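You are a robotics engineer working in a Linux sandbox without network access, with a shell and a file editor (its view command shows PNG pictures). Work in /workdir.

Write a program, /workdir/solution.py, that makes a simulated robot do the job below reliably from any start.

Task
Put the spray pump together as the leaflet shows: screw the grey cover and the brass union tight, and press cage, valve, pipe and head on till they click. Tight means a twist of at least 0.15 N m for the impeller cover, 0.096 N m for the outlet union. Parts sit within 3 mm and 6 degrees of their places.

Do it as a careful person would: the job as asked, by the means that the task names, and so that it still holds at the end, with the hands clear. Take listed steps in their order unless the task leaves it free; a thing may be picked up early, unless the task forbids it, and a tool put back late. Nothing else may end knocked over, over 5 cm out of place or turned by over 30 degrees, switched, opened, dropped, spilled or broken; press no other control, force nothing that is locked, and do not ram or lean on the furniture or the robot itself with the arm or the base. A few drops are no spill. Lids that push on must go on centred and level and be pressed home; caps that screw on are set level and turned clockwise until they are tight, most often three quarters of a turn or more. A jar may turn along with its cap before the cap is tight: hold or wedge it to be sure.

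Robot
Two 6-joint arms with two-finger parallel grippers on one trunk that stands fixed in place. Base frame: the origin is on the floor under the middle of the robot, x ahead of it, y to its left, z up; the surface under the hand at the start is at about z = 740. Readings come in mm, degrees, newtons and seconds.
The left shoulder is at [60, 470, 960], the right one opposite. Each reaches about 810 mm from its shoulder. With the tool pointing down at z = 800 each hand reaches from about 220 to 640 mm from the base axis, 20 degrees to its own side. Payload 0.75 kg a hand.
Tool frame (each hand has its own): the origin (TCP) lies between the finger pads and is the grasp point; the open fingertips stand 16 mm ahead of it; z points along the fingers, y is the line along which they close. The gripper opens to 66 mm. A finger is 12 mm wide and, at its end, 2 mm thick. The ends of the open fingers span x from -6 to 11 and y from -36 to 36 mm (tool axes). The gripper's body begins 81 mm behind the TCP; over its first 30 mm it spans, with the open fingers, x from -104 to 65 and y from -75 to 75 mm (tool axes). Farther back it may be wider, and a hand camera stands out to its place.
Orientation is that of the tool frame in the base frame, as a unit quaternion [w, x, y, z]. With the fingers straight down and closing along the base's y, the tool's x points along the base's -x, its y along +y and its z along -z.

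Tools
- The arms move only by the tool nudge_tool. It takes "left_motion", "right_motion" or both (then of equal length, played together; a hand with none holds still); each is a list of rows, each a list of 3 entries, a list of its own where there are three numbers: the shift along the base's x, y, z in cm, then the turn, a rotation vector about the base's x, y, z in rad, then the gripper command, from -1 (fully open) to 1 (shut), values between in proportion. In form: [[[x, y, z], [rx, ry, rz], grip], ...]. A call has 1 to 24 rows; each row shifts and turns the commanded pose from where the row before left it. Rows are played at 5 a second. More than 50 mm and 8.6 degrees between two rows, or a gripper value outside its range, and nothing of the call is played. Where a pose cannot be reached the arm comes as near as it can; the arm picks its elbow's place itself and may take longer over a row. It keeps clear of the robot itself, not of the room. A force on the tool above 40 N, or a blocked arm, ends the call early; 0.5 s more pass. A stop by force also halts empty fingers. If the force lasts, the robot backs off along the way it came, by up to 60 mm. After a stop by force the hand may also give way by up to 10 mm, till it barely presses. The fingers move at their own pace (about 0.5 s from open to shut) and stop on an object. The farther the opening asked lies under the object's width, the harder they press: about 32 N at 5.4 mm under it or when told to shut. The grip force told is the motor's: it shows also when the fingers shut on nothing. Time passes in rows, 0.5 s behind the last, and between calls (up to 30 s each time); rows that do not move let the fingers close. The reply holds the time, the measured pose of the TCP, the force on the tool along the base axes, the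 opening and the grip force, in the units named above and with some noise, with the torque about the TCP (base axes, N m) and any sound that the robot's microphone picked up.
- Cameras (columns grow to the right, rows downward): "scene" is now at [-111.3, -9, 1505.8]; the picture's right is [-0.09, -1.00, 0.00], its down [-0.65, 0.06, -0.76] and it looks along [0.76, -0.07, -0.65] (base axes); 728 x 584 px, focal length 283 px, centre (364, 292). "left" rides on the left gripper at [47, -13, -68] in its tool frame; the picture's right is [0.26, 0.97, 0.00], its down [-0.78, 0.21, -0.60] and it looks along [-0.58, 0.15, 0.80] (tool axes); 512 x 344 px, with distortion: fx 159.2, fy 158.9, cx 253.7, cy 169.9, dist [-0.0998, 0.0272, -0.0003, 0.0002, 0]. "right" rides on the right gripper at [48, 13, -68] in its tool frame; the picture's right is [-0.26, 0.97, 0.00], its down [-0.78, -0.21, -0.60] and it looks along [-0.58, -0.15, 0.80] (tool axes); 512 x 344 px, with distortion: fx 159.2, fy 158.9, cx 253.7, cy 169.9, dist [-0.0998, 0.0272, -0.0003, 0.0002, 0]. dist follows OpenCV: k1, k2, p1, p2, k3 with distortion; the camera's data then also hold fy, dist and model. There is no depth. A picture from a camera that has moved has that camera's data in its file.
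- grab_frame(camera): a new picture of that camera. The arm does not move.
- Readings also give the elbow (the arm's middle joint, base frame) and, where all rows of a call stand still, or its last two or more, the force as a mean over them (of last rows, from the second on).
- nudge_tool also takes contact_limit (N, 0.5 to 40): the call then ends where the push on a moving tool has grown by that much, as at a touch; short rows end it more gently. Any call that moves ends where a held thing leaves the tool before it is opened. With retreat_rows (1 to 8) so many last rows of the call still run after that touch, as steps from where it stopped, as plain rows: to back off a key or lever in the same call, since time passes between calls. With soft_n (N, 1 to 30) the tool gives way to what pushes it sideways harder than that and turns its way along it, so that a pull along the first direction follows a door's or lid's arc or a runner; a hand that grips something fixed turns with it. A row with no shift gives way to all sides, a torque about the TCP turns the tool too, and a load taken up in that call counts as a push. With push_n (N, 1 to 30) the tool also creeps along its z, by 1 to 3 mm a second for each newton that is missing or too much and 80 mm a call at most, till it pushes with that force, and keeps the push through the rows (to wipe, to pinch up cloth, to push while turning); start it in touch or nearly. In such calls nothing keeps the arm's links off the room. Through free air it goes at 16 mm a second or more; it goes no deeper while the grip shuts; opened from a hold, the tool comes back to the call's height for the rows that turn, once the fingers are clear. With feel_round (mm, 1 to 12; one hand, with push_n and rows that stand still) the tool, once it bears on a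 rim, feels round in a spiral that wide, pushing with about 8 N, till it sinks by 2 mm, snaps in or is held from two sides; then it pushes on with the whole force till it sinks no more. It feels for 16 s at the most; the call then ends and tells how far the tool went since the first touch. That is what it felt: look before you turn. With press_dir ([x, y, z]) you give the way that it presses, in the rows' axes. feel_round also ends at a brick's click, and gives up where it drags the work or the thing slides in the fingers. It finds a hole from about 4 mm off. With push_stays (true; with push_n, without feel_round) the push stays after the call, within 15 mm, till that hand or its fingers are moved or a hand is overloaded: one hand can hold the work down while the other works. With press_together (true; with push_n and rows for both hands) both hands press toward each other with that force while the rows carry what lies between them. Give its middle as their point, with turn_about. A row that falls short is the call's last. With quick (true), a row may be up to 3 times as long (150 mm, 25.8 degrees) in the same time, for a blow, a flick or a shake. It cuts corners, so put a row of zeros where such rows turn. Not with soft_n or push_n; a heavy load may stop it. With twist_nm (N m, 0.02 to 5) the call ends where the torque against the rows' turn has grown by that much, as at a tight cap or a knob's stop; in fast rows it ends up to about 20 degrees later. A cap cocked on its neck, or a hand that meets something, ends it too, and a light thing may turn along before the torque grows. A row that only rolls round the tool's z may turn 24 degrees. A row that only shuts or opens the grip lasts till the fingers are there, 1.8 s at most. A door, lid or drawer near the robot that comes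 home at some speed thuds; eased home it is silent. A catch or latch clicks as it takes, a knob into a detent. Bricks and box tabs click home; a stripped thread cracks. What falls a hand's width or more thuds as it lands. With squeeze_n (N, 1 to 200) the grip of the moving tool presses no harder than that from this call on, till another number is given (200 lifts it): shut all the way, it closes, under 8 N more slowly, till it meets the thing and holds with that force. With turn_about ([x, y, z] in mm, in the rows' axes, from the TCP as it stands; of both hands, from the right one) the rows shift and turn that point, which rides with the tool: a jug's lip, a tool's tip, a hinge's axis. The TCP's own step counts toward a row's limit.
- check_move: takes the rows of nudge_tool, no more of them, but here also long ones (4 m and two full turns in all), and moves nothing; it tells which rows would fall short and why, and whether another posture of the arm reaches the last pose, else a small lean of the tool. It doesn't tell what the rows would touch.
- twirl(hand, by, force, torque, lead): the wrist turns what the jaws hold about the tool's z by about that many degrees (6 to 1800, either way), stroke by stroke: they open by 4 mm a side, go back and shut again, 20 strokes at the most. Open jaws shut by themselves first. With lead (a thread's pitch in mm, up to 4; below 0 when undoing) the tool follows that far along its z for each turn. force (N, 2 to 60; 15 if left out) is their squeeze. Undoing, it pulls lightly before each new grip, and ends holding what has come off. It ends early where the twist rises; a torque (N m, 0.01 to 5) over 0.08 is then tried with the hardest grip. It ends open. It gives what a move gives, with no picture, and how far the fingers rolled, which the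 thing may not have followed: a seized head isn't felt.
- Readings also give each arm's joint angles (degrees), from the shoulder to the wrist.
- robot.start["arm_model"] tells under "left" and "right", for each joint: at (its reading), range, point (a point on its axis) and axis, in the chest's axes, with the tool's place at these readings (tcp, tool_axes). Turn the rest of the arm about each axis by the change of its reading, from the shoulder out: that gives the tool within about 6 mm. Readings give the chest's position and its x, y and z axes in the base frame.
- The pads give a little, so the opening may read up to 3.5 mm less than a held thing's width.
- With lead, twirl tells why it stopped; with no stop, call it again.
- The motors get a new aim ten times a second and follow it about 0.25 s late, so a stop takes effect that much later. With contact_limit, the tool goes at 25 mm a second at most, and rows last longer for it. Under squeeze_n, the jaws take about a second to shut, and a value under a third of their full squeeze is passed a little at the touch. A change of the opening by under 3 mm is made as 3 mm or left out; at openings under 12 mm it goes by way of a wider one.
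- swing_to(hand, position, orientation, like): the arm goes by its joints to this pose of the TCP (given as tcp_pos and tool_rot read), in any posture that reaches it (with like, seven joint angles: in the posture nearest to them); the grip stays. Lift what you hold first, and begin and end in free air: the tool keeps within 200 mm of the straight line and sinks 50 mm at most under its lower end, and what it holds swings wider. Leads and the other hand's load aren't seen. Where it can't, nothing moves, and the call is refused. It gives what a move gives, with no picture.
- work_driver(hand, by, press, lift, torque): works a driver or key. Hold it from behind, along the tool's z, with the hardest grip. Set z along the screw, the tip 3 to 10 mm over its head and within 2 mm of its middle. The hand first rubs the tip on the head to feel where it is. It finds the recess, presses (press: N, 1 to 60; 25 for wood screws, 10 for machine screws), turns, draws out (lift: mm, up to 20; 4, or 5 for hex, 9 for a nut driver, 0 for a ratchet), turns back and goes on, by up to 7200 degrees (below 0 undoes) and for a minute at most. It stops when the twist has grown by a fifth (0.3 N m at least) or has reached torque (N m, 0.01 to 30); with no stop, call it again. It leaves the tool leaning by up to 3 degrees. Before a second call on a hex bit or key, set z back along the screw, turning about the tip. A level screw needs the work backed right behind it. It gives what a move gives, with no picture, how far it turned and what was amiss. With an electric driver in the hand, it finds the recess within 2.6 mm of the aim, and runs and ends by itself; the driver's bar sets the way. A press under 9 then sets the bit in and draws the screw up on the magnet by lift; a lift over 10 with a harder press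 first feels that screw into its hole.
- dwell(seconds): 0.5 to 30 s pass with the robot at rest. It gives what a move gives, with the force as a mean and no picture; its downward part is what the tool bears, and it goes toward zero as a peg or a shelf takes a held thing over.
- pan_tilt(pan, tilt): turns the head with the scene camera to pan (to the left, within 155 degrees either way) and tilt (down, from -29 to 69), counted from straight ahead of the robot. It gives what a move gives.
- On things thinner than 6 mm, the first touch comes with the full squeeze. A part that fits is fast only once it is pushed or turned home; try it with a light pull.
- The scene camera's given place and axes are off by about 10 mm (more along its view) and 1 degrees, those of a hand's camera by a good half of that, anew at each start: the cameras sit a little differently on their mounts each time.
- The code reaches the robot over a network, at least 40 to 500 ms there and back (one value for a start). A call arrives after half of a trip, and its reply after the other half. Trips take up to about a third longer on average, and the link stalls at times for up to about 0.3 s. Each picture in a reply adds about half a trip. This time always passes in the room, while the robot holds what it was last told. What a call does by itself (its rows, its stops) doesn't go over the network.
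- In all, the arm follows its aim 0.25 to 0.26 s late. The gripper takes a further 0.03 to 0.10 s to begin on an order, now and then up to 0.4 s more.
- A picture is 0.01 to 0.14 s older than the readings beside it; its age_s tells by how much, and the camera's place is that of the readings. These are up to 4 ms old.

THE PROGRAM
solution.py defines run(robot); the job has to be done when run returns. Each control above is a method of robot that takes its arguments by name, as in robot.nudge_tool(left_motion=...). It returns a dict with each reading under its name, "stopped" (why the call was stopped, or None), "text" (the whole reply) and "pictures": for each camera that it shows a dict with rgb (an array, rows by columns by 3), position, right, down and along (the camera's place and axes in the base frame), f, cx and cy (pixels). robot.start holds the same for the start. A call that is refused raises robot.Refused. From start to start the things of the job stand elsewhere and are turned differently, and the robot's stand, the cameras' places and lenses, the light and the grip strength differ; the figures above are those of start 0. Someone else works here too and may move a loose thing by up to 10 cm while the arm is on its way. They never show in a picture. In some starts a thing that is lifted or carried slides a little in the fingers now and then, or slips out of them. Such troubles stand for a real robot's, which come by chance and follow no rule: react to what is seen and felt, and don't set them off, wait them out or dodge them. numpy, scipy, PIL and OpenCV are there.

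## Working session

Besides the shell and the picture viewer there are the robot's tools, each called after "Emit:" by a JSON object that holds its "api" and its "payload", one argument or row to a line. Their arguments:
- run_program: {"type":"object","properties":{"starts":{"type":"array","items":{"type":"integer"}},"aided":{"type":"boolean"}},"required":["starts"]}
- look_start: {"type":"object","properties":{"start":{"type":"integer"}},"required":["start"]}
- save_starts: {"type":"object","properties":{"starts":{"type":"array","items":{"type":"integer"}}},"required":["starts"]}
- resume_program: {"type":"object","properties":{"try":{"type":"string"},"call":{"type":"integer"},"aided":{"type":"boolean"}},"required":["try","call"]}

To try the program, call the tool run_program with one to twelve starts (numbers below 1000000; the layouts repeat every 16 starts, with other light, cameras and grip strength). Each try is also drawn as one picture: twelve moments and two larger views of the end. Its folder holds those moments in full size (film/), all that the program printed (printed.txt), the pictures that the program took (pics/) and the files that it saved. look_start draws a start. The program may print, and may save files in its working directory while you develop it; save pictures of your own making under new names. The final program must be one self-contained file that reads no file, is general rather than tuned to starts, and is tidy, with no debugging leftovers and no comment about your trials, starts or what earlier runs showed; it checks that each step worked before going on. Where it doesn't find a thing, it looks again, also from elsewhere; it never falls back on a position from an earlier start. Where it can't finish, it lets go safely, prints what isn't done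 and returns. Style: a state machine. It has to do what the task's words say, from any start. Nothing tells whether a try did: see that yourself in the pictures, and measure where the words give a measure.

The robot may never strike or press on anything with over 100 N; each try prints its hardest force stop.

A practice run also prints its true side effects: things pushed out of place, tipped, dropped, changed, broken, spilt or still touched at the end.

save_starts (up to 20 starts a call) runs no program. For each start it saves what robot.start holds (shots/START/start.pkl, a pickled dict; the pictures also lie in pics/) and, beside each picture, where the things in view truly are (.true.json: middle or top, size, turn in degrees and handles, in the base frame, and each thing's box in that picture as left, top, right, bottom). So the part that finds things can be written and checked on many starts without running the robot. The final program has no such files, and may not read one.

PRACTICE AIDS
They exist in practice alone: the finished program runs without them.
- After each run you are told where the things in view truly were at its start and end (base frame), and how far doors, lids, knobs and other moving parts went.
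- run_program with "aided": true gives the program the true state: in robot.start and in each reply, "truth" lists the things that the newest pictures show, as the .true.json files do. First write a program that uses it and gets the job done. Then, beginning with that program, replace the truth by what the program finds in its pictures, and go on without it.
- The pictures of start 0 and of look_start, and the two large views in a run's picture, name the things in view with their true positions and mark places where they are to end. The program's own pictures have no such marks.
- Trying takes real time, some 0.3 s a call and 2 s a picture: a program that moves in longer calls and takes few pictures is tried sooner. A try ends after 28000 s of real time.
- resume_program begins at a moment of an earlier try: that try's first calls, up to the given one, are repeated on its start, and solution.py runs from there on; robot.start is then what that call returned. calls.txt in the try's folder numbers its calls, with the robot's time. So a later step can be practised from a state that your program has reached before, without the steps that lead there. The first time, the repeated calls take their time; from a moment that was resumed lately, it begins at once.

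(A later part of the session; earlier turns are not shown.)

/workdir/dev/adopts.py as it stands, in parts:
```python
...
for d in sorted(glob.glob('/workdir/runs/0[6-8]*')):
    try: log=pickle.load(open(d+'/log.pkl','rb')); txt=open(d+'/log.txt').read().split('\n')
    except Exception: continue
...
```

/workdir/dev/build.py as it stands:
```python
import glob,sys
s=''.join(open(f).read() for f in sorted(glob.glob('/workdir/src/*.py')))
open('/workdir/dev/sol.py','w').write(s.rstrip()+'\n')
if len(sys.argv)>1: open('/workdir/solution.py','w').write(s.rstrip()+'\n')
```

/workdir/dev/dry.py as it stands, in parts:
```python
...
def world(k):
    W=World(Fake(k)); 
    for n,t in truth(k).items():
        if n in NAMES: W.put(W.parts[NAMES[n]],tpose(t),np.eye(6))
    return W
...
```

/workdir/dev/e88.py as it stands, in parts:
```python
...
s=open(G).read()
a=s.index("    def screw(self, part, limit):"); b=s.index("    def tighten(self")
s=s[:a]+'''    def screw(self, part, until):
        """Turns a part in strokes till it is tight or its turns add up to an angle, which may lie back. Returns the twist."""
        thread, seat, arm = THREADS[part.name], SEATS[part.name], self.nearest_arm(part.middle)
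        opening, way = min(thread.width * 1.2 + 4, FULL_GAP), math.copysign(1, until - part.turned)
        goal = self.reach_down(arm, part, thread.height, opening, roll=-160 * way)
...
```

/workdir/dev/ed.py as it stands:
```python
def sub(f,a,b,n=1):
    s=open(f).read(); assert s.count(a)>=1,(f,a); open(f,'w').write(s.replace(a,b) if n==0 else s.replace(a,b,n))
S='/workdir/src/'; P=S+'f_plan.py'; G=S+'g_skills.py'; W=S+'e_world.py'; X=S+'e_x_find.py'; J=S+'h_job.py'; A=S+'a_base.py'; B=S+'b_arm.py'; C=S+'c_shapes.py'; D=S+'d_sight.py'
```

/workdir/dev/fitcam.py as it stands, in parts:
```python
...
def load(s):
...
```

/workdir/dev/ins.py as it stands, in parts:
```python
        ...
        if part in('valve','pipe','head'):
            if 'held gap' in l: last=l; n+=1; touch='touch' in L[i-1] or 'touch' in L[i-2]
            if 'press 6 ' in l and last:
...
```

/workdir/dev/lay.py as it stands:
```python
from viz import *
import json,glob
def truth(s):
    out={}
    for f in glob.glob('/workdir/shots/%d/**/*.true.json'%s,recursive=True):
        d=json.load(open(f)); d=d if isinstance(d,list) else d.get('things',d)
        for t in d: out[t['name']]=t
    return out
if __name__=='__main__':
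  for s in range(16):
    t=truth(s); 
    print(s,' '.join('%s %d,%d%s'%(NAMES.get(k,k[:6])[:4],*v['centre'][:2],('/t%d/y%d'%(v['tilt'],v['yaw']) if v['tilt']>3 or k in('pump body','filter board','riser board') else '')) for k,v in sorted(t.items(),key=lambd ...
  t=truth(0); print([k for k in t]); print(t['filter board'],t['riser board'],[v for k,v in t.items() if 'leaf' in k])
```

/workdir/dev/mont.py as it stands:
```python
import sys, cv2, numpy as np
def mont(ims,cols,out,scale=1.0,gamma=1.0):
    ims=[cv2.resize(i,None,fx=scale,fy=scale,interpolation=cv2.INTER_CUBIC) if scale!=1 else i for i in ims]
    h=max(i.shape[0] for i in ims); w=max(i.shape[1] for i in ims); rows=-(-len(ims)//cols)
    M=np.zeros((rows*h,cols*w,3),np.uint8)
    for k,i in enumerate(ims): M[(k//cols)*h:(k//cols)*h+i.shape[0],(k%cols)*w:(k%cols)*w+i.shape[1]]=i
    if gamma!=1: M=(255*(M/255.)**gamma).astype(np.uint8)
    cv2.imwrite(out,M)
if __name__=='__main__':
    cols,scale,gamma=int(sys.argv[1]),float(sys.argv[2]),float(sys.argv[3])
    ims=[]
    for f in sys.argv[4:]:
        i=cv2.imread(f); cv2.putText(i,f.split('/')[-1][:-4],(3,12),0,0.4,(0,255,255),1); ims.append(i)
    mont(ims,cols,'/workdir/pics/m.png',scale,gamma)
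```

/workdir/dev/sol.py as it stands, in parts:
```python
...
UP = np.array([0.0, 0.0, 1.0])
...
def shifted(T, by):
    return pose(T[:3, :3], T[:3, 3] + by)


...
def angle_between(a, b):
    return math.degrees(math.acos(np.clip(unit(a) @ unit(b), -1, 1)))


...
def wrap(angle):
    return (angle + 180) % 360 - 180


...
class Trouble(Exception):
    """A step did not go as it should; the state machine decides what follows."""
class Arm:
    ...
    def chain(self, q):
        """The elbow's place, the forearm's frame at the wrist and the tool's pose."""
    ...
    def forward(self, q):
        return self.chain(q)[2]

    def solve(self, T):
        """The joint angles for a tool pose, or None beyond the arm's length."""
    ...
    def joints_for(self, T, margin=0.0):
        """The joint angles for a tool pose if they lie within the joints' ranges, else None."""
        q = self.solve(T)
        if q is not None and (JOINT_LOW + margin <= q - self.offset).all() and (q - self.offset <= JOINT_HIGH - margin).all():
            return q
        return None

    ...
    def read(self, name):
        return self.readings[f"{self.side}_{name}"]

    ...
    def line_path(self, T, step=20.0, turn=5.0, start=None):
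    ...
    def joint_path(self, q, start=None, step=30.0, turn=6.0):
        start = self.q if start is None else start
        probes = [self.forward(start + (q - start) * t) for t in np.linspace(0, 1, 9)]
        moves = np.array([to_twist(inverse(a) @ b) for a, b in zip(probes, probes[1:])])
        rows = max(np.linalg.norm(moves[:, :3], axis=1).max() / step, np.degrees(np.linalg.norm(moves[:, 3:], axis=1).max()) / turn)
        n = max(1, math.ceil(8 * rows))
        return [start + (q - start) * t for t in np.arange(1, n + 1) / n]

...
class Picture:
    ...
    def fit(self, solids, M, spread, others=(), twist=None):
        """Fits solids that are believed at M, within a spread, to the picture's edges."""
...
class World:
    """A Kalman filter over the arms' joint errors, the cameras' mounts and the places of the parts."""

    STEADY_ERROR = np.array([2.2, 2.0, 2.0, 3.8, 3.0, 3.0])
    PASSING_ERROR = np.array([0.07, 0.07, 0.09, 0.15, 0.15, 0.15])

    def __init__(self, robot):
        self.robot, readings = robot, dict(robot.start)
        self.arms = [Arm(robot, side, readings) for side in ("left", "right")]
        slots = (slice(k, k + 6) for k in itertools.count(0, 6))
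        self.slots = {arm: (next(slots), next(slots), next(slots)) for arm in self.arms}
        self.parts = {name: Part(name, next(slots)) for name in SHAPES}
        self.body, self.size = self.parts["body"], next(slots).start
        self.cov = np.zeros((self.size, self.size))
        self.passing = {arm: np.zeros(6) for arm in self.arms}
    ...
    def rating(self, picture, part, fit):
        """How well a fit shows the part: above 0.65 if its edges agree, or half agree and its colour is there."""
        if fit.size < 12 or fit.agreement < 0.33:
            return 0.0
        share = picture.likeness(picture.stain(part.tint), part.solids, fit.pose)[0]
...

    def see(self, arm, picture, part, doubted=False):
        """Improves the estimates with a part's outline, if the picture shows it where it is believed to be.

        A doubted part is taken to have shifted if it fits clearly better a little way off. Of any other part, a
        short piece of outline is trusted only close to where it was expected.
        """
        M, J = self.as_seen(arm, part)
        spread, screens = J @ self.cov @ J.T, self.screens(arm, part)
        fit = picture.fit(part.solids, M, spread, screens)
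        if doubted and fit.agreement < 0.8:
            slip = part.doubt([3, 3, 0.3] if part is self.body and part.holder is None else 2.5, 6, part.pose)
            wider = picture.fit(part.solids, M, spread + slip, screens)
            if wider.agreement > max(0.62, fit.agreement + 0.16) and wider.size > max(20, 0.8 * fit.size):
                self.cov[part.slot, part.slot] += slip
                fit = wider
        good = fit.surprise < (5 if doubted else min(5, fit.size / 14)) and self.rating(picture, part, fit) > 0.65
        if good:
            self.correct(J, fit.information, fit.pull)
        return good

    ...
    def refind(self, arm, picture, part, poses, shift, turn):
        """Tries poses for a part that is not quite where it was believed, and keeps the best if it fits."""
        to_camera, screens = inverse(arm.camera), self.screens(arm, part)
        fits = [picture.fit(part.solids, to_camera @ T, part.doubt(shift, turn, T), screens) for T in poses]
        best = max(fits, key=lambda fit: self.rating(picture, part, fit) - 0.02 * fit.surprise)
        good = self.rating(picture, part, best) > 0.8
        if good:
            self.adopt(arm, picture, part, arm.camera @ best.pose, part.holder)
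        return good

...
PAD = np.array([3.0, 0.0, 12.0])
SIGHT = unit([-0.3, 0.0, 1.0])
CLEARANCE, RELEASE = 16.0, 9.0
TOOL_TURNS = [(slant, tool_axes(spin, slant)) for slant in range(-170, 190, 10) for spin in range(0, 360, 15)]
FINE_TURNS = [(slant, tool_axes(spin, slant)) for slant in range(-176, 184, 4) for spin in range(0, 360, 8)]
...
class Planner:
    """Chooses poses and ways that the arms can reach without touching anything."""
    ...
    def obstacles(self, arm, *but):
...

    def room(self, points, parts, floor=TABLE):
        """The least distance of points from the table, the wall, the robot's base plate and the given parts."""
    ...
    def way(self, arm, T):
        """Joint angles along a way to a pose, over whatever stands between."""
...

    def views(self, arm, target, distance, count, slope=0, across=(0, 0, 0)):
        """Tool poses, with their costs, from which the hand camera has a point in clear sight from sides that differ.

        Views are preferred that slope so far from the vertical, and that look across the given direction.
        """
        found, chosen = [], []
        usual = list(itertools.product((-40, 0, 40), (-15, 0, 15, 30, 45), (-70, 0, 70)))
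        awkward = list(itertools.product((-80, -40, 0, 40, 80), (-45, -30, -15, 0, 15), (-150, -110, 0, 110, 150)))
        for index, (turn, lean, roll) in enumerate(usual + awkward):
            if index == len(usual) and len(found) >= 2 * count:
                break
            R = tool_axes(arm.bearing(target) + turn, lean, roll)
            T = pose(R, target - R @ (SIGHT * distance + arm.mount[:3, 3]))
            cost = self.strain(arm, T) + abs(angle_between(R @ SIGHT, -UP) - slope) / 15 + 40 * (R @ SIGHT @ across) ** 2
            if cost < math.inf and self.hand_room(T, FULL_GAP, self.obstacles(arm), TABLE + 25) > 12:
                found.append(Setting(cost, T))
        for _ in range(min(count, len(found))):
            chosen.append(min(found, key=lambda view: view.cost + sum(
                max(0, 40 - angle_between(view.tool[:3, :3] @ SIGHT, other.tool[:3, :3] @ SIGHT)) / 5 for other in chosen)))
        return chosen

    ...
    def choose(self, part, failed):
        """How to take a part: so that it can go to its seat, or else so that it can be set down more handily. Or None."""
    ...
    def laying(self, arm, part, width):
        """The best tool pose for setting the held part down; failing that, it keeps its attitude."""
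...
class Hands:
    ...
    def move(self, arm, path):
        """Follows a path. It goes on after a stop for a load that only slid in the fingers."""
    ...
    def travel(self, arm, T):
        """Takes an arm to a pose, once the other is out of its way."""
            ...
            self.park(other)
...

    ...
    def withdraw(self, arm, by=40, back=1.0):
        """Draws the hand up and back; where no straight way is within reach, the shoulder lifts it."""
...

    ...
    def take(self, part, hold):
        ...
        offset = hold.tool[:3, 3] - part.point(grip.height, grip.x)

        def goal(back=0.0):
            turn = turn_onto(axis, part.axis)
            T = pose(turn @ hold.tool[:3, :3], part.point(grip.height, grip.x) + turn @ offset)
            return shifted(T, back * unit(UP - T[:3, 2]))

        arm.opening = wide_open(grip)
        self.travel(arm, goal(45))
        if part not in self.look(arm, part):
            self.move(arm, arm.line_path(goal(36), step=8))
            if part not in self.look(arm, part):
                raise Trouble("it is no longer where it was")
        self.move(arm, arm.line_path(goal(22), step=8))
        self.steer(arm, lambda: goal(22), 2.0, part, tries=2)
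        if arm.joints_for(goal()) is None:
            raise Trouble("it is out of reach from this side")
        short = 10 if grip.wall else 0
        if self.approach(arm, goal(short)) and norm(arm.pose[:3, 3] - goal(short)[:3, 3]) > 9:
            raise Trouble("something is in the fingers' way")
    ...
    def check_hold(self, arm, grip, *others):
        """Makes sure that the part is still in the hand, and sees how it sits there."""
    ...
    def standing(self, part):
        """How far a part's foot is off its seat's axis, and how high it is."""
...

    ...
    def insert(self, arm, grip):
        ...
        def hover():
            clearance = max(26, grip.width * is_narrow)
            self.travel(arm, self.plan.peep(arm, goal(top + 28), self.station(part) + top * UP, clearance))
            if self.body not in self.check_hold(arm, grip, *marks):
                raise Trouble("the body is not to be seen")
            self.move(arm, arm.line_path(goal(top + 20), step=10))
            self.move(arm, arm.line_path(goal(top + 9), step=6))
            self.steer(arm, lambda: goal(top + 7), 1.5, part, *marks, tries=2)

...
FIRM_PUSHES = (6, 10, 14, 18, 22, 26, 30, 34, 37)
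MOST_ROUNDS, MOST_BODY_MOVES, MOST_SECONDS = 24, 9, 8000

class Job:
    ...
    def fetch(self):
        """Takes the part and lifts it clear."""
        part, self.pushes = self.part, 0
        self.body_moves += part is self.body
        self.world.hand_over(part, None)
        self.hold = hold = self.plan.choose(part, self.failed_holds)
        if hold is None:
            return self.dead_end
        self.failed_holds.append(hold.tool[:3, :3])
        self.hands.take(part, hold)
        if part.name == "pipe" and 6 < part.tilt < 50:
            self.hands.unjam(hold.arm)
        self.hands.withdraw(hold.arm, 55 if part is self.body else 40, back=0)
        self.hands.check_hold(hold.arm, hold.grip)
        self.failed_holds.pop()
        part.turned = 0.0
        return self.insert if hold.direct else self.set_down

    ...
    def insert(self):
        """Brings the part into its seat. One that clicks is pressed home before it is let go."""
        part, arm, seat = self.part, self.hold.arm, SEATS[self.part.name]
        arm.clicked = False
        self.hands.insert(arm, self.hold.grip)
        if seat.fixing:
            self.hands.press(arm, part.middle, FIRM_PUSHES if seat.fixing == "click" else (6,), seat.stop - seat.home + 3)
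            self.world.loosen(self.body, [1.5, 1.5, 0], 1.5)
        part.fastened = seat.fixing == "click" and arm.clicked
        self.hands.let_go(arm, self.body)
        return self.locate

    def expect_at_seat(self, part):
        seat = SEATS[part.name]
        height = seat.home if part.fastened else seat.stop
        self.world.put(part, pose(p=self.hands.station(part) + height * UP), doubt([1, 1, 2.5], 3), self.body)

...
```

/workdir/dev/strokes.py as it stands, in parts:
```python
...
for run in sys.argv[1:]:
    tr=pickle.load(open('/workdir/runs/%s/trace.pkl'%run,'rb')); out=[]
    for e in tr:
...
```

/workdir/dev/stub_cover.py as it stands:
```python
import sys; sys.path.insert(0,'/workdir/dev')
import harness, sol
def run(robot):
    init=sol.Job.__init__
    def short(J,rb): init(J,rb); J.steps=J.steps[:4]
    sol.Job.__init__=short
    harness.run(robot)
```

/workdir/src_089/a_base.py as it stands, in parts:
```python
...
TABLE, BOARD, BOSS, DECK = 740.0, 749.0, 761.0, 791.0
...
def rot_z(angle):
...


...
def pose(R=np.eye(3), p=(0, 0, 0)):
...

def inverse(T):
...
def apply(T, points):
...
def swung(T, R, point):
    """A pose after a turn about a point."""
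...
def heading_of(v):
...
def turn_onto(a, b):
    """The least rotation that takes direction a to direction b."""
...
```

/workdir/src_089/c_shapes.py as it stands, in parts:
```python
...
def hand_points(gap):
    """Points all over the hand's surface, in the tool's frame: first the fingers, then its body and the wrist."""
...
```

```bash
cd /workdir/dev && grep -n "HALO =" ../src/*.py; grep -n "^TABLE\|^PLATE\|BOSS" ../src/a_base.py ../src/c_shapes.py | head -4; cat > e90.py <<'EOF'
from ed import *
# a: slivers of the body
sub(W,'''    PASSING_ERROR = np.array([0.07, 0.07, 0.09, 0.15, 0.15, 0.15])
''','''    PASSING_ERROR = np.array([0.07, 0.07, 0.09, 0.15, 0.15, 0.15])
    BODY_OUTLINE = 60
''')
sub(W,'''        A doubted part is taken to have shifted if it fits clearly better a little way off. Of any other part, a
        short piece of outline is trusted only close to where it was expected.
''','''        A doubted part is taken to have shifted if it fits clearly better a little way off. Of any other part, and
        of the body, a short piece of outline is trusted only close to where it was expected.
''')
sub(W,'''        fit = picture.fit(part.solids, M, spread, screens)
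        if doubted and fit.agreement < 0.8:
''','''        fit = picture.fit(part.solids, M, spread, screens)
        doubted = doubted and (part is not self.body or fit.size > self.BODY_OUTLINE)
        if doubted and fit.agreement < 0.8:
''')
sub(W,'''        best = max(fits, key=lambda fit: self.rating(picture, part, fit) - 0.02 * fit.surprise)
        good = self.rating(picture, part, best) > 0.8
''','''        fits = [fit for fit in fits if part is not self.body or fit.size > self.BODY_OUTLINE]
        best = max(fits, key=lambda fit: self.rating(picture, part, fit) - 0.02 * fit.surprise, default=None)
        good = best is not None and self.rating(picture, part, best) > 0.8
''')
# b
sub(G,"            if self.body not in self.check_hold(arm, grip, *marks):\n","            if not any(seen is self.body or seen.rides for seen in self.check_hold(arm, grip, *marks)):\n")
# c
sub(J,'''        part.fastened = seat.fixing == "click" and arm.clicked
''','''        part.fastened = seat.fixing == "click" and arm.clicked
        if part.name in ("valve", "head") and not part.fastened:
            # These would fall if they were let go beside their seats.
            self.hands.check_hold(arm, self.hold.grip)
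            off, height = self.hands.standing(part)
            if off > 6 or height < seat.home - 3:
                raise Trouble("it missed its seat")
''')
# d
sub(P,'''    def views(self, arm''','''    def low_way(self, arm, T):
        """A way for the held body that keeps it level and as low as what stands about allows, or None.

        Should it slip out of the fingers there, it does not fall far enough to topple.
        """
        goal, local, parts = arm.joints_for(T, margin=-2), self.world.body.local, self.obstacles(arm)
        if goal is None:
            return None
        points = np.vstack([*hand_points(round(arm.gap)), apply(local, self.world.body.rims)])

        def level(q, height):
            at = arm.forward(q) @ local
            return pose(rot_z(heading_of(at[:3, 0])), [*at[:2, 3], TABLE + height]) @ inverse(local)

        plain = [arm.q, *arm.joint_path(goal, step=20)]
        needs = np.array([next((height for height in range(LOW, 90, 10) if self.room(apply(level(q, height), points), parts) > 11), 90)
                          for q in plain])
        ramps = 8 * np.maximum(0, np.abs(np.subtract.outer(*[np.arange(len(plain))] * 2)) - 1)
        path = [arm.joints_for(level(q, height), margin=-2) for q, height in zip(plain, (needs - ramps).max(1))]
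        return None if any(q is None for q in path) or np.abs(np.diff([arm.q, *path], axis=0)).max() > 25 else path

    def views(self, arm''')
sub(P,"CLEARANCE, RELEASE = 16.0, 9.0\n","CLEARANCE, RELEASE, LOW = 16.0, 9.0, 16\n")
sub(G,'''        self.travel(arm, goal(45))
        self.check_hold(arm, grip)
        self.move(arm, arm.line_path(goal(10), step=6))
''','''        path = self.plan.low_way(arm, goal(LOW)) if part is self.body else None
        if path is None:
            self.travel(arm, goal(45))
        else:
            # In short legs, for the arm's sag under the load changes on the way.
            for leg in np.array_split(path, math.ceil(len(path) / 6)):
                self.move(arm, list(leg))
        self.check_hold(arm, grip)
        self.move(arm, arm.line_path(goal(10), step=6))
''')
sub(J,"self.hands.withdraw(hold.arm, 55 if part is self.body else 40, back=0)","self.hands.withdraw(hold.arm, 32 if part is self.body else 40, back=0)")
# e
sub(J,"MOST_SECONDS = 24, 9, 8000","MOST_SECONDS = 36, 9, 8000")
EOF
python3 e90.py && cd .. && python3 dev/build.py && awk '{ if (length($0)>132) print FILENAME": "FNR": "length($0) }' src/*.py; cat dev/dry.py | head -30
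```

```text
../src/c_shapes.py:8:    HALO = 25
../src/a_base.py:15:TABLE, BOARD, BOSS, DECK = 740.0, 749.0, 761.0, 791.0
../src/a_base.py:17:PLATE = 184.0  # The robot's base plate overhangs the table up to this x.
src/f_plan.py: 157: 135
from lay import *
import pickle,time
class Fake:
    def __init__(s,k): s.start=pickle.load(open('/workdir/shots/%d/start.pkl'%k,'rb'))
def world(k):
    W=World(Fake(k)); 
    for n,t in truth(k).items():
        if n in NAMES: W.put(W.parts[NAMES[n]],tpose(t),np.eye(6))
    return W
if __name__=='__main__':
  for k in eval(sys.argv[1]):
    W=world(k); P=Planner(W); out=[]; t0=time.time()
    for n in ['body',*SEATS]:
        p=W.parts[n]; s=n[:4]
        for it in range(3):
            try: h=P.choose(p,[])
            except Trouble: s+=' NOWAY'; break
            s+=' %s%d/%.0f'%(h.arm.side[0].upper(),h.slant,h.cost)
            if h.direct: break
            W.hand_over(p,None); a=h.arm; loc=inverse(h.tool)@p.pose; q0=p.local; p.holder,p.local=a,loc; land=P.laying(a,p,h.grip.width)@loc; p.holder=None
            tilt=angle_between(land[:3,2],UP); p.local=land
            if n=='body':
                off=wrap(heading_of(land[:3,0])+90); s+='>%d'%off
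                if abs(off)<=20.1: break
            else:
                s+='>t%.0f,h%.0f'%(tilt,heading_of(land[:3,2]))
                rest=dict(LANDINGS[n])[round(tilt)]; R=rot_z(heading_of(land[:3,2]))@rot_y(rest); p.local=pose(R,[*land[:2,3],740-(p.rims@R[2]).min()])
        if n!='body': W.put(p,W.body.pose@pose(p=[SEATS[n].x,0,SEATS[n].home]),np.eye(6),W.body)
        out.append(s)
    print(k,'%.0fs'%(time.time()-t0),' | '.join(out),flush=True)
```

```bash
cd /workdir/dev && python3 - <<'EOF'
from ed import *
sub(P,'''        plain = [arm.q, *arm.joint_path(goal, step=20)]
        needs = np.array([next((height for height in range(LOW, 90, 10) if self.room(apply(level(q, height), points), parts) > 11), 90)
                          for q in plain])
        ramps = 8 * np.maximum(0, np.abs(np.subtract.outer(*[np.arange(len(plain))] * 2)) - 1)
        path = [arm.joints_for(level(q, height), margin=-2) for q, height in zip(plain, (needs - ramps).max(1))]
''','''        def need(q):
            return next((height for height in range(LOW, 90, 10) if self.room(apply(level(q, height), points), parts) > 11), 90)

        plain = [arm.q, *arm.joint_path(goal, step=20)]
        needs, steps = np.array([need(q) for q in plain]), np.arange(len(plain))
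        heights = (needs - 8 * np.maximum(0, np.abs(steps - steps[:, None]) - 1)).max(1)
        path = [arm.joints_for(level(q, height), margin=-2) for q, height in zip(plain, heights)]
''')
EOF
python3 build.py; cat > drylow.py <<'EOF'
from dry import *
for k in range(16):
    W=world(k); P=Planner(W); p=W.body; out=[]
    for it in range(3):
        h=P.choose(p,[]); a=h.arm; loc=inverse(h.tool)@p.pose
        a.q_read=a.solve(shifted(h.tool,15*UP)); a.readings[a.side+'_finger_gap']=38; p.holder,p.local=a,loc
        T=P.laying(a,p,h.grip.width); t0=time.time(); path=P.low_way(a,shifted(T,LOW*UP))
        out.append('%s%d '%(a.side[0],h.slant)+('NONE' if path is None else 'n%d max%.0f jump%.0f %.1fs'%(len(path),max((a.forward(q)@loc)[2,3]-740 for q in path),np.abs(np.diff(path,axis=0)).max(),time.time()-t0)))
        p.holder,p.local=None,T@loc
        if abs(wrap(heading_of(p.pose[:3,0])+85))<=32: break
    print(k,' | '.join(out),flush=True)
EOF
python3 drylow.py
```

```text
0 r-20 NONE
1 r30 n17 max16 jump7 0.0s
2 r20 n15 max16 jump11 0.0s
3 r30 n20 max16 jump12 0.0s
4 r-20 NONE
5 r30 n20 max16 jump10 0.0s
6 r20 n20 max16 jump6 0.0s
7 r-20 NONE
8 l40 n16 max16 jump13 0.0s
9 r-20 NONE
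10 r20 n14 max16 jump8 0.0s
11 r30 n18 max16 jump8 0.0s
12 r20 n18 max16 jump6 0.0s
13 r-20 NONE
14 r30 n23 max16 jump13 0.0s
15 r-30 NONE
```

```bash
cd /workdir/dev && cat > drylow2.py <<'EOF'
from dry import *
for k in (0,4,7,15,3):
    W=world(k); P=Planner(W); p=W.body
    h=P.choose(p,[]); a=h.arm; loc=inverse(h.tool)@p.pose
    a.q_read=a.solve(shifted(h.tool,15*UP)); p.holder,p.local=a,loc
    T=shifted(P.laying(a,p,h.grip.width),16*UP); print(k,h.slant,a.q.round(),a.solve(T).round())
    for q in a.joint_path(a.solve(T),step=20)[::4]:
        at=a.forward(q)@loc; L=pose(rot_z(heading_of(at[:3,0])),[*at[:2,3],756])@inverse(loc); s=a.solve(L)
        print('   ',at[:3,3].round(),'tilt%.0f yaw%.0f'%(angle_between(at[:3,2],UP),heading_of(at[:3,0])),None if s is None else s.round())
EOF
python3 drylow2.py
```

```text
0 -20 [  43.   53.   52.  -15.   60. -132.] [56. 51. 57. 20. 77. 75.]
    [531. -57. 755.] tilt2 yaw116 [  45.   54.   50.  -17.   63. -125.]
    [512. -34. 755.] tilt11 yaw93 [  49.   62.   34.  -20.   80. -101.]
    [496. -16. 755.] tilt19 yaw69 None
    [480.  -4. 755.] tilt23 yaw45 None
    [461.   3. 754.] tilt25 yaw20 None
    [439.   5. 751.] tilt25 yaw-3 None
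    [411.   3. 749.] tilt21 yaw-25 None
    [377.   1. 749.] tilt15 yaw-47 None
    [338.  -0. 751.] tilt7 yaw-69 [54. 61. 36. 18. 92. 62.]
4 -20 [ 34.  53.  51.  18.  65. 117.] [ 71.  50.  58. -21.  75. -78.]
    [545. -64. 754.] tilt2 yaw36 [ 34.  55.  49.  19.  68. 112.]
    [521. -45. 752.] tilt9 yaw58 [35. 63. 33. 20. 83. 94.]
    [495. -27. 749.] tilt15 yaw82 None
    [468. -13. 747.] tilt20 yaw105 None
    [439.  -2. 745.] tilt23 yaw128 None
    [411.   5. 743.] tilt24 yaw151 None
    [384.   7. 742.] tilt23 yaw175 None
    [360.   7. 742.] tilt20 yaw-161 None
    [340.   5. 744.] tilt15 yaw-136 None
    [323.   2. 748.] tilt9 yaw-113 [ 68.  65.  29. -17.  97. -60.]
    [310.   0. 754.] tilt2 yaw-90 [ 71.  52.  54. -20.  79. -74.]
7 -20 [  46.   52.   54.  -12.   57. -145.] [56. 51. 57. 20. 77. 75.]
    [504. -27. 755.] tilt2 yaw131 [  47.   53.   53.  -14.   59. -138.]
    [487.  -7. 756.] tilt11 yaw109 [  52.   58.   42.  -19.   72. -112.]
    [473.   8. 757.] tilt19 yaw85 None
    [462.  18. 757.] tilt24 yaw60 None
    [449.  23. 756.] tilt27 yaw36 None
    [434.  23. 754.] tilt27 yaw13 None
    [415.  19. 752.] tilt25 yaw-9 None
    [390.  13. 750.] tilt20 yaw-31 None
    [360.   6. 750.] tilt13 yaw-53 None
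    [325.   2. 753.] tilt5 yaw-75 [55. 57. 44. 19. 86. 67.]
15 -30 [  43.   53.   56.  -21.   47. -136.] [52. 54. 54. 30. 81. 70.]
    [553. -42. 754.] tilt3 yaw126 [  45.   54.   54.  -24.   51. -129.]
    [533. -21. 752.] tilt16 yaw105 [  51.   62.   38.  -29.   69. -107.]
    [516.  -4. 752.] tilt26 yaw82 None
    [501.   8. 752.] tilt33 yaw56 None
    [486.  14. 750.] tilt38 yaw31 None
    [467.  16. 747.] tilt38 yaw8 None
    [444.  14. 743.] tilt36 yaw-12 None
    [415.  10. 741.] tilt30 yaw-32 None
    [379.   6. 742.] tilt21 yaw-52 None
    [339.   2. 747.] tilt10 yaw-72 [ 51.  72.  17.  27. 104.  66.]
3 30 [ 35.  55.  52.  17.  47. -34.] [ 74.  50.  61. -31.  74. 104.]
    [573. -38. 750.] tilt3 yaw13 [ 38.  51.  59.  14.  43. -28.]
    [496. -20. 735.] tilt13 yaw-3 [49. 42. 76. -6. 32. 11.]
    [429. -11. 731.] tilt17 yaw-21 [ 59.  39.  81. -28.  38.  54.]
    [375.  -7. 735.] tilt15 yaw-40 [ 67.  41.  77. -34.  51.  81.]
    [332.  -2. 747.] tilt7 yaw-57 [ 73.  46.  68. -33.  66.  98.]
```

```bash
cd /workdir/dev && grep -n -A3 "^def swung" ../src/a_base.py; python3 - <<'EOF'
from ed import *
sub(P,'''            at = arm.forward(q) @ local
            return pose(rot_z(heading_of(at[:3, 0])), [*at[:2, 3], TABLE + height]) @ inverse(local)
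''','''            _, wrist, tool = arm.chain(q)
            tool = swung(tool, turn_onto((tool @ local)[:3, 2], UP), wrist[:3, 3])
            return shifted(tool, (TABLE + height - (tool @ local)[2, 3]) * UP)
''')
EOF
python3 build.py; sed -i "s/'n%d max%.0f jump%.0f %.1fs'%(len(path),/'n%d miny%.0f maxy%.0f minx%.0f step%.0f max%.0f jump%.0f %.1fs'%(len(path),min((a.forward(q)@loc)[1,3] for q in path),max((a.forward(q)@loc)[1,3] for q in path),min((a.forward(q)@loc)[0,3] for q in path),np.linalg.norm(np.diff([a.forward(q)[:3,3] for q in path],axis=0),axis=1).max(),/" drylow.py; python3 drylow.py
```

```text
69:def swung(T, R, point):
70-    """A pose after a turn about a point."""
71-    return pose(R, point - R @ point) @ T
72-
0 r-20 n37 miny-113 maxy0 minx307 step13 max36 jump6 0.1s
1 r30 n17 miny-74 maxy4 minx307 step19 max16 jump6 0.0s
2 r20 n15 miny-98 maxy0 minx307 step21 max36 jump10 0.0s
3 r30 n20 miny-45 maxy19 minx314 step21 max26 jump9 0.0s
4 r-20 n43 miny-71 maxy0 minx307 step14 max16 jump5 0.0s
5 r30 n20 miny-80 maxy5 minx307 step20 max16 jump8 0.0s
6 r20 n20 miny-106 maxy0 minx307 step16 max16 jump5 0.0s
7 r-20 n40 miny-103 maxy0 minx307 step10 max16 jump6 0.0s
8 l40 n16 miny-55 maxy0 minx307 step21 max16 jump10 0.0s
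9 r-20 n38 miny-108 maxy0 minx307 step10 max16 jump6 0.0s
10 r20 n14 miny-60 maxy1 minx307 step20 max16 jump7 0.0s
11 r30 n18 miny-41 maxy13 minx307 step19 max16 jump7 0.0s
12 r20 n18 miny-56 maxy3 minx307 step15 max16 jump6 0.0s
13 r-20 n31 miny-121 maxy1 minx299 step12 max16 jump6 0.0s
14 r30 n23 miny-57 maxy19 minx314 step22 max16 jump9 0.0s
15 r-30 n41 miny-154 maxy0 minx307 step14 max36 jump6 0.0s
```

```bash
cd /workdir && sed 's/J.steps\[:4\]/J.steps[:1]/' dev/stub_cover.py > dev/stub_body.py && cp dev/stub_body.py solution.py
```

```text
(no output)
```

Emit:
{"api": "run_program", "payload": {
  "starts": [178,171,157,176,175,180,184],
  "aided": true
}}

```text
start 178: the program ran to its end; ended at 166 s after 75 calls; force stops 0; side effects: none; picture: runs/090_start178/film.png
truly, at the start (base frame, mm): pump body middle [534.0, -98.0, 771.0], turned -13.0 degrees; impeller middle [450.0, 46.0, 754.0], turned -44.0 degrees; seal ring middle [517.0, 186.0, 763.0], turned -90.0 degrees; coarse filter ring middle [590.0, 167.0, 756.0], turned 61.0 degrees; fine filter ring middle [462.0, 111.0, 752.0], turned 84.0 degrees; impeller cover middle [466.0, 287.0, 767.0], turned 172.0 degrees; filter cage middle [583.0, 266.0, 765.0], turned 172.0 degrees; outlet union middle [502.0, -255.0, 762.0], turned -158.0 degrees; check valve middle [493.0, -316.0, 760.0], turned -91.0 degrees; riser pipe middle [591.0, -215.0, 783.0], turned -87.0 degrees; spray head middle [591.0, -318.0, 764.0], turned 89.0 degrees; riser board middle [555.0, -255.0, 750.0], turned -87.0 degrees; filter board middle [559.0, 186.0, 752.0], turned -90.0 degrees
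truly, at the end (base frame, mm): pump body middle [302.0, 1.0, 771.0], turned -86.0 degrees; impeller middle [450.0, 46.0, 754.0], turned -44.0 degrees; seal ring middle [517.0, 186.0, 763.0], turned -90.0 degrees; coarse filter ring middle [590.0, 167.0, 756.0], turned 61.0 degrees; fine filter ring middle [462.0, 111.0, 752.0], turned 84.0 degrees; impeller cover middle [466.0, 287.0, 767.0], turned 172.0 degrees; filter cage middle [583.0, 266.0, 765.0], turned 172.0 degrees; outlet union middle [502.0, -255.0, 762.0], turned -158.0 degrees; check valve middle [493.0, -316.0, 760.0], turned -91.0 degrees; riser pipe middle [591.0, -215.0, 783.0], turned -87.0 degrees; spray head middle [591.0, -318.0, 764.0], turned 89.0 degrees; riser board middle [555.0, -255.0, 750.0], turned -87.0 degrees; filter board middle [559.0, 186.0, 752.0], turned -90.0 degrees
The pump is put together.

start 171: the program ran to its end; ended at 183 s after 77 calls; force stops 0; side effects: none; picture: runs/090_start171/film.png
truly, at the start (base frame, mm): pump body middle [587.0, -41.0, 771.0], turned -39.0 degrees; impeller middle [546.0, 79.0, 774.0], turned 28.0 degrees; seal ring middle [509.0, 177.0, 763.0], turned -87.0 degrees; coarse filter ring middle [631.0, 65.0, 756.0], turned 171.0 degrees; fine filter ring middle [630.0, 198.0, 755.0], turned -1.0 degrees; impeller cover middle [505.0, 260.0, 769.0], turned -87.0 degrees; filter cage middle [587.0, 290.0, 765.0], turned 32.0 degrees; outlet union middle [608.0, -240.0, 762.0], turned -89.0 degrees; check valve middle [633.0, -317.0, 753.0], turned 3.0 degrees; riser pipe middle [585.0, -196.0, 783.0], turned -78.0 degrees; spray head middle [486.0, -166.0, 755.0], turned -80.0 degrees; riser board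 middle [556.0, -241.0, 750.0], turned -78.0 degrees; filter board middle [551.0, 179.0, 752.0], turned -87.0 degrees; pump leaflet middle [795.0, -122.0, 873.0], turned -90.0 degrees
truly, at the end (base frame, mm): pump body middle [308.0, 2.0, 771.0], turned -85.0 degrees; impeller middle [546.0, 79.0, 774.0], turned 28.0 degrees; seal ring middle [509.0, 177.0, 763.0], turned -87.0 degrees; coarse filter ring middle [631.0, 65.0, 756.0], turned 171.0 degrees; fine filter ring middle [630.0, 198.0, 755.0], turned -1.0 degrees; impeller cover middle [505.0, 260.0, 769.0], turned -87.0 degrees; filter cage middle [587.0, 290.0, 765.0], turned 32.0 degrees; outlet union middle [608.0, -240.0, 762.0], turned -89.0 degrees; check valve middle [633.0, -317.0, 753.0], turned 3.0 degrees; riser pipe middle [585.0, -196.0, 783.0], turned -78.0 degrees; spray head middle [486.0, -166.0, 755.0], turned -80.0 degrees; riser board middle [556.0, -241.0, 750.0], turned -78.0 degrees; filter board middle [551.0, 179.0, 752.0], turned -87.0 degrees
The pump is put together.

start 157: the program ran to its end; ended at 193 s after 90 calls; force stops 0; side effects: none; picture: runs/090_start157/film.png
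truly, at the start (base frame, mm): pump body middle [574.0, -93.0, 771.0], turned 66.0 degrees; impeller middle [503.0, 54.0, 774.0], turned -92.0 degrees; seal ring middle [505.0, 133.0, 763.0], turned -92.0 degrees; coarse filter ring middle [603.0, 27.0, 756.0], turned -178.0 degrees; fine filter ring middle [637.0, 111.0, 753.0], turned 89.0 degrees; impeller cover middle [472.0, 245.0, 767.0], turned 17.0 degrees; filter cage middle [608.0, 262.0, 762.0], turned 158.0 degrees; outlet union middle [551.0, -312.0, 762.0], turned 155.0 degrees; check valve middle [472.0, -400.0, 751.0], turned 93.0 degrees; riser pipe middle [596.0, -263.0, 783.0], turned -92.0 degrees; spray head middle [642.0, -381.0, 755.0], turned -16.0 degrees; filter board middle [547.0, 132.0, 752.0], turned -92.0 degrees; riser board middle [556.0, -300.0, 750.0], turned -92.0 degrees
truly, at the end (base frame, mm): pump body middle [300.0, 4.0, 771.0], turned -104.0 degrees; impeller middle [503.0, 54.0, 774.0], turned -92.0 degrees; seal ring middle [505.0, 133.0, 763.0], turned -92.0 degrees; coarse filter ring middle [603.0, 27.0, 756.0], turned -178.0 degrees; fine filter ring middle [637.0, 111.0, 753.0], turned 89.0 degrees; impeller cover middle [472.0, 245.0, 767.0], turned 17.0 degrees; filter cage middle [608.0, 262.0, 762.0], turned 158.0 degrees; outlet union middle [551.0, -312.0, 762.0], turned 155.0 degrees; check valve middle [472.0, -400.0, 751.0], turned 93.0 degrees; riser pipe middle [596.0, -263.0, 783.0], turned -92.0 degrees; spray head middle [642.0, -381.0, 755.0], turned -16.0 degrees; riser board middle [556.0, -300.0, 750.0], turned -92.0 degrees; filter board middle [547.0, 132.0, 752.0], turned -92.0 degrees; folded yellow t-shirt middle [570.0, 726.0, 750.0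], turned -91.0 degrees
The pump is put together.

start 176: the program ran to its end; ended at 175 s after 79 calls; force stops 0; side effects: none; picture: runs/090_start176/film.png
truly, at the start (base frame, mm): pump body middle [536.0, -64.0, 771.0], turned 121.0 degrees; impeller middle [560.0, 102.0, 774.0], turned 70.0 degrees; seal ring middle [527.0, 204.0, 763.0], turned -88.0 degrees; coarse filter ring middle [634.0, 140.0, 756.0], turned -131.0 degrees; fine filter ring middle [611.0, 206.0, 755.0], turned -88.0 degrees; impeller cover middle [500.0, 301.0, 769.0], turned 106.0 degrees; filter cage middle [627.0, 303.0, 765.0], turned 150.0 degrees; outlet union middle [509.0, -301.0, 763.0], turned 124.0 degrees; check valve middle [522.0, -140.0, 751.0], turned 80.0 degrees; riser pipe middle [598.0, -219.0, 783.0], turned -96.0 degrees; spray head middle [579.0, -268.0, 764.0], turned -51.0 degrees; riser board middle [557.0, -253.0, 750.0], turned -96.0 degrees; filter board middle [569.0, 205.0, 752.0], turned -88.0 degrees; pump leaflet middle [802.0, -137.0, 873.0], turned -83.0 degrees
truly, at the end (base frame, mm): pump body middle [302.0, -2.0, 771.0], turned -86.0 degrees; impeller middle [560.0, 102.0, 774.0], turned 70.0 degrees; seal ring middle [527.0, 204.0, 763.0], turned -88.0 degrees; coarse filter ring middle [634.0, 140.0, 756.0], turned -131.0 degrees; fine filter ring middle [611.0, 206.0, 755.0], turned -88.0 degrees; impeller cover middle [500.0, 301.0, 769.0], turned 106.0 degrees; filter cage middle [627.0, 303.0, 765.0], turned 150.0 degrees; outlet union middle [509.0, -301.0, 763.0], turned 124.0 degrees; check valve middle [521.0, -145.0, 751.0], turned 74.0 degrees; riser pipe middle [598.0, -219.0, 783.0],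 turned -96.0 degrees; spray head middle [579.0, -268.0, 764.0], turned -51.0 degrees; riser board middle [557.0, -253.0, 750.0], turned -96.0 degrees; filter board middle [569.0, 205.0, 752.0], turned -88.0 degrees
The pump is put together.

start 175: the program ran to its end; ended at 197 s after 80 calls; force stops 0; side effects: none; picture: runs/090_start175/film.png
truly, at the start (base frame, mm): pump body middle [559.0, -48.0, 771.0], turned 131.0 degrees; impeller middle [553.0, 112.0, 774.0], turned 179.0 degrees; seal ring middle [517.0, 186.0, 763.0], turned -90.0 degrees; coarse filter ring middle [622.0, 155.0, 756.0], turned 169.0 degrees; fine filter ring middle [465.0, 90.0, 752.0], turned 20.0 degrees; impeller cover middle [497.0, 320.0, 766.0], turned -139.0 degrees; filter cage middle [605.0, 304.0, 765.0], turned -28.0 degrees; outlet union middle [553.0, -210.0, 762.0], turned 165.0 degrees; check valve middle [468.0, -244.0, 753.0], turned 90.0 degrees; riser pipe middle [591.0, -211.0, 783.0], turned -82.0 degrees; spray head middle [506.0, -289.0, 764.0], turned 56.0 degrees; filter board middle [559.0, 186.0, 752.0], turned -90.0 degrees; riser board middle [559.0, -254.0, 750.0], turned -82.0 degrees
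truly, at the end (base frame, mm): pump body middle [302.0, 1.0, 771.0], turned -85.0 degrees; impeller middle [553.0, 112.0, 774.0], turned 179.0 degrees; seal ring middle [517.0, 186.0, 763.0], turned -90.0 degrees; coarse filter ring middle [622.0, 155.0, 756.0], turned 169.0 degrees; fine filter ring middle [465.0, 90.0, 752.0], turned 20.0 degrees; impeller cover middle [497.0, 320.0, 766.0], turned -139.0 degrees; filter cage middle [605.0, 304.0, 765.0], turned -28.0 degrees; outlet union middle [553.0, -210.0, 762.0], turned 165.0 degrees; check valve middle [468.0, -244.0, 753.0], turned 90.0 degrees; riser pipe middle [591.0, -211.0, 783.0], turned -82.0 degrees; spray head middle [506.0, -289.0, 764.0], turned 56.0 degrees; riser board middle [559.0, -254.0, 750.0], turned -82.0 degrees; filter board middle [559.0, 186.0, 752.0], turned -90.0 degrees
The pump is put together.

start 180: the program ran to its end; ended at 185 s after 81 calls; force stops 0; side effects: none; picture: runs/090_start180/film.png
truly, at the start (base frame, mm): pump body middle [550.0, -69.0, 771.0], turned 30.0 degrees; impeller middle [507.0, 121.0, 774.0], turned -96.0 degrees; seal ring middle [515.0, 201.0, 763.0], turned -96.0 degrees; coarse filter ring middle [590.0, 112.0, 756.0], turned -96.0 degrees; fine filter ring middle [582.0, 199.0, 755.0], turned -105.0 degrees; impeller cover middle [531.0, 312.0, 769.0], turned 16.0 degrees; filter cage middle [642.0, 265.0, 765.0], turned 49.0 degrees; outlet union middle [549.0, -229.0, 762.0], turned 88.0 degrees; check valve middle [412.0, -280.0, 751.0], turned -8.0 degrees; riser pipe middle [590.0, -194.0, 783.0], turned -89.0 degrees; spray head middle [622.0, -296.0, 764.0], turned -9.0 degrees; riser board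 middle [552.0, -232.0, 750.0], turned -89.0 degrees; folded yellow t-shirt middle [570.0, 776.0, 750.0], turned -91.0 degrees
truly, at the end (base frame, mm): pump body middle [305.0, 1.0, 771.0], turned -85.0 degrees; impeller middle [507.0, 121.0, 774.0], turned -96.0 degrees; seal ring middle [515.0, 201.0, 763.0], turned -96.0 degrees; coarse filter ring middle [590.0, 112.0, 756.0], turned -96.0 degrees; fine filter ring middle [582.0, 199.0, 755.0], turned -105.0 degrees; impeller cover middle [531.0, 312.0, 769.0], turned 16.0 degrees; filter cage middle [642.0, 265.0, 765.0], turned 49.0 degrees; outlet union middle [549.0, -229.0, 762.0], turned 88.0 degrees; check valve middle [412.0, -280.0, 751.0], turned -8.0 degrees; riser pipe middle [590.0, -194.0, 783.0], turned -89.0 degrees; spray head middle [622.0, -296.0, 764.0], turned -9.0 degrees; riser board middle [552.0, -232.0, 750.0], turned -89.0 degrees; filter board middle [557.0, 196.0, 752.0], turned -96.0 degrees
The pump is put together.

start 184: the program ran to its end; ended at 171 s after 71 calls; force stops 0; side effects: none; picture: runs/090_start184/film.png
truly, at the start (base frame, mm): pump body middle [594.0, -25.0, 771.0], turned -9.0 degrees; impeller middle [486.0, 113.0, 774.0], turned 138.0 degrees; seal ring middle [515.0, 197.0, 763.0], turned -87.0 degrees; coarse filter ring middle [639.0, 135.0, 756.0], turned 51.0 degrees; fine filter ring middle [629.0, 207.0, 755.0], turned -86.0 degrees; impeller cover middle [528.0, 302.0, 769.0], turned 89.0 degrees; filter cage middle [630.0, 295.0, 765.0], turned -161.0 degrees; outlet union middle [498.0, -261.0, 762.0], turned 96.0 degrees; check valve middle [536.0, -143.0, 751.0], turned -105.0 degrees; riser pipe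 middle [597.0, -211.0, 783.0], turned -90.0 degrees; spray head middle [567.0, -306.0, 764.0], turned -61.0 degrees; filter board middle [557.0, 199.0, 752.0], turned -87.0 degrees
truly, at the end (base frame, mm): pump body middle [309.0, -1.0, 771.0], turned -86.0 degrees; impeller middle [486.0, 113.0, 774.0], turned 138.0 degrees; seal ring middle [515.0, 197.0, 763.0], turned -87.0 degrees; coarse filter ring middle [639.0, 135.0, 756.0], turned 51.0 degrees; fine filter ring middle [629.0, 207.0, 755.0], turned -86.0 degrees; impeller cover middle [528.0, 302.0, 769.0], turned 89.0 degrees; filter cage middle [630.0, 295.0, 765.0], turned -161.0 degrees; outlet union middle [498.0, -261.0, 762.0], turned 96.0 degrees; check valve middle [536.0, -143.0, 751.0], turned -105.0 degrees; riser pipe middle [597.0, -211.0, 783.0], turned -90.0 degrees; spray head middle [567.0, -306.0, 764.0], turned -61.0 degrees; riser board middle [559.0, -249.0, 750.0], turned -90.0 degrees; filter board middle [557.0, 199.0, 752.0], turned -87.0 degrees
The pump is put together.
```

```bash
cd /workdir/dev && python3 - <<'EOF'
from viz import *
import pickle,glob,re
for d in sorted(glob.glob('/workdir/runs/090*')):
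    tr=pickle.load(open(d+'/trace.pkl','rb')); txt=open(d+'/log.txt').read()
    g=[e for e in tr if 34<e['gap']<42 and e['n']>30]; z0=apply(g[0]['p1'],PAD)[2]
    print(d[-3:],' '.join('%s:%.0f/%.0f'%(e['who'][0],apply(e['p1'],PAD)[2]-z0,e['F'][2]) for e in g))
    for l in txt.split('\n'):
        if 'held gap' in l: print('     ',re.sub(r'pad.*','',l))
EOF
```

```text
157 o:0/4 f:17/-6 f:60/-5 f:66/-5 f:55/-4 f:29/-2 f:14/-4 f:8/-5 f:8/-5 i:7/-5 i:4/-4 i:4/-2 i:4/1 i:4/0 i:4/4 i:4/3 i:4/6
      [66]   held gap 39.7 F -6.1 est[568. -99. 789.]/1/67 true[570. -96. 789.]/1/66 
      [73]   held gap 39.5 F -4.9 est[296.  -2. 778.]/1/-103 true[296.   0. 776.]/2/-103 
171 o:0/0 f:11/-7 f:16/-6 f:18/-5 f:18/-6 f:10/-2 i:7/-1 i:3/-2 i:2/0 i:1/1 i:1/4 i:1/5
      [58]   held gap 39.6 F -6.8 est[580. -49. 783.]/1/-38 true[582. -46. 782.]/1/-39 
      [62]   held gap 39.6 F -5.5 est[307.   2. 789.]/0/-85 true[308.   4. 788.]/1/-85 
175 o:0/2 f:16/-7 f:50/-6 f:51/-5 f:38/-2 f:16/-3 f:16/-6 f:16/-4 f:15/-5 f:9/-2 i:7/-2 i:5/-1 i:5/2 i:5/4
      [57]   held gap 39.4 F -6.6 est[563. -59. 787.]/2/131 true[556. -53. 787.]/1/131 
      [65]   held gap 39.4 F -5.0 est[307.  -0. 785.]/0/-85 true[302.   0. 782.]/2/-86 
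176 o:0/2 f:19/-7 f:38/-5 f:38/-6 f:29/-3 f:22/-5 f:14/-5 f:12/-6 f:13/-5 f:7/-2 i:3/-2 i:2/2 i:2/4 i:1/7
      [58]   held gap 39.5 F -6.8 est[534. -66. 791.]/1/122 true[532. -66. 791.]/1/122 
      [66]   held gap 39.5 F -5.0 est[307.  -2. 785.]/0/-84 true[304.  -5. 784.]/0/-85 
178 o:0/5 f:19/-6 f:37/-6 f:37/-6 f:24/-4 f:11/-2 i:8/-3 i:6/-2 i:1/-2 i:-1/-0 i:-1/3 i:-1/8
      [56]   held gap 39.5 F -6.4 est[ 532. -100.  791.]/1/-12 true[ 530. -102.  791.]/1/-13 
      [60]   held gap 39.5 F -3.8 est[309.   5. 797.]/1/-85 true[306.   5. 798.]/2/-86 
180 o:0/0 f:18/-6 f:35/-6 f:19/-3 f:13/-5 f:14/-6 f:15/-5 f:12/-5 f:13/-6 f:13/-5 f:11/-3 i:6/-2 i:2/-2 i:2/-1 i:1/1 i:1/4
      [58]   held gap 39.5 F -6.1 est[547. -75. 789.]/1/29 true[547. -73. 789.]/1/30 
      [67]   held gap 39.5 F -5.3 est[304.  -0. 785.]/1/-85 true[303.   1. 784.]/1/-85 
184 o:0/3 f:9/-6 f:18/-6 f:20/-7 f:20/-6 f:11/-2 i:7/-2 i:5/-2 i:2/-3 i:0/2 i:0/3 i:-0/5
      [52]   held gap 39.4 F -6.4 est[589. -19. 780.]/2/-9 true[589. -22. 780.]/0/-9 
      [56]   held gap 39.4 F -6.2 est[309.  -2. 791.]/1/-85 true[311.  -2. 792.]/1/-86 
```

```bash
cd /workdir && python3 dev/build.py x && cp solution.py dev/final_091.py && rm -rf src_091 && cp -r src src_091 && python3 -c "import ast;ast.parse(open('solution.py').read())" && awk '{ if (length($0)>132) print FILENAME": "FNR": "length($0) }' solution.py; grep -n "open(\|import " solution.py
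```

```text
5:import functools
6:import itertools
7:import math
8:import re
9:from collections import namedtuple
11:import cv2
12:import numpy as np
13:from scipy.spatial.transform import Rotation
1205:def wide_open(grip):
1341:            room = min(self.hand_room(U, wide_open(grip), others, floor - 8) for U in (T, before))
1678:        arm.opening = wide_open(grip)
1701:            arm.open_to(wide_open(grip), rows=3)
1936:        goal = self.reach_down(arm, part, grip.height - 5, wide_open(grip), roll=-45)
1941:            arm.open_to(wide_open(grip), rows=3)
```

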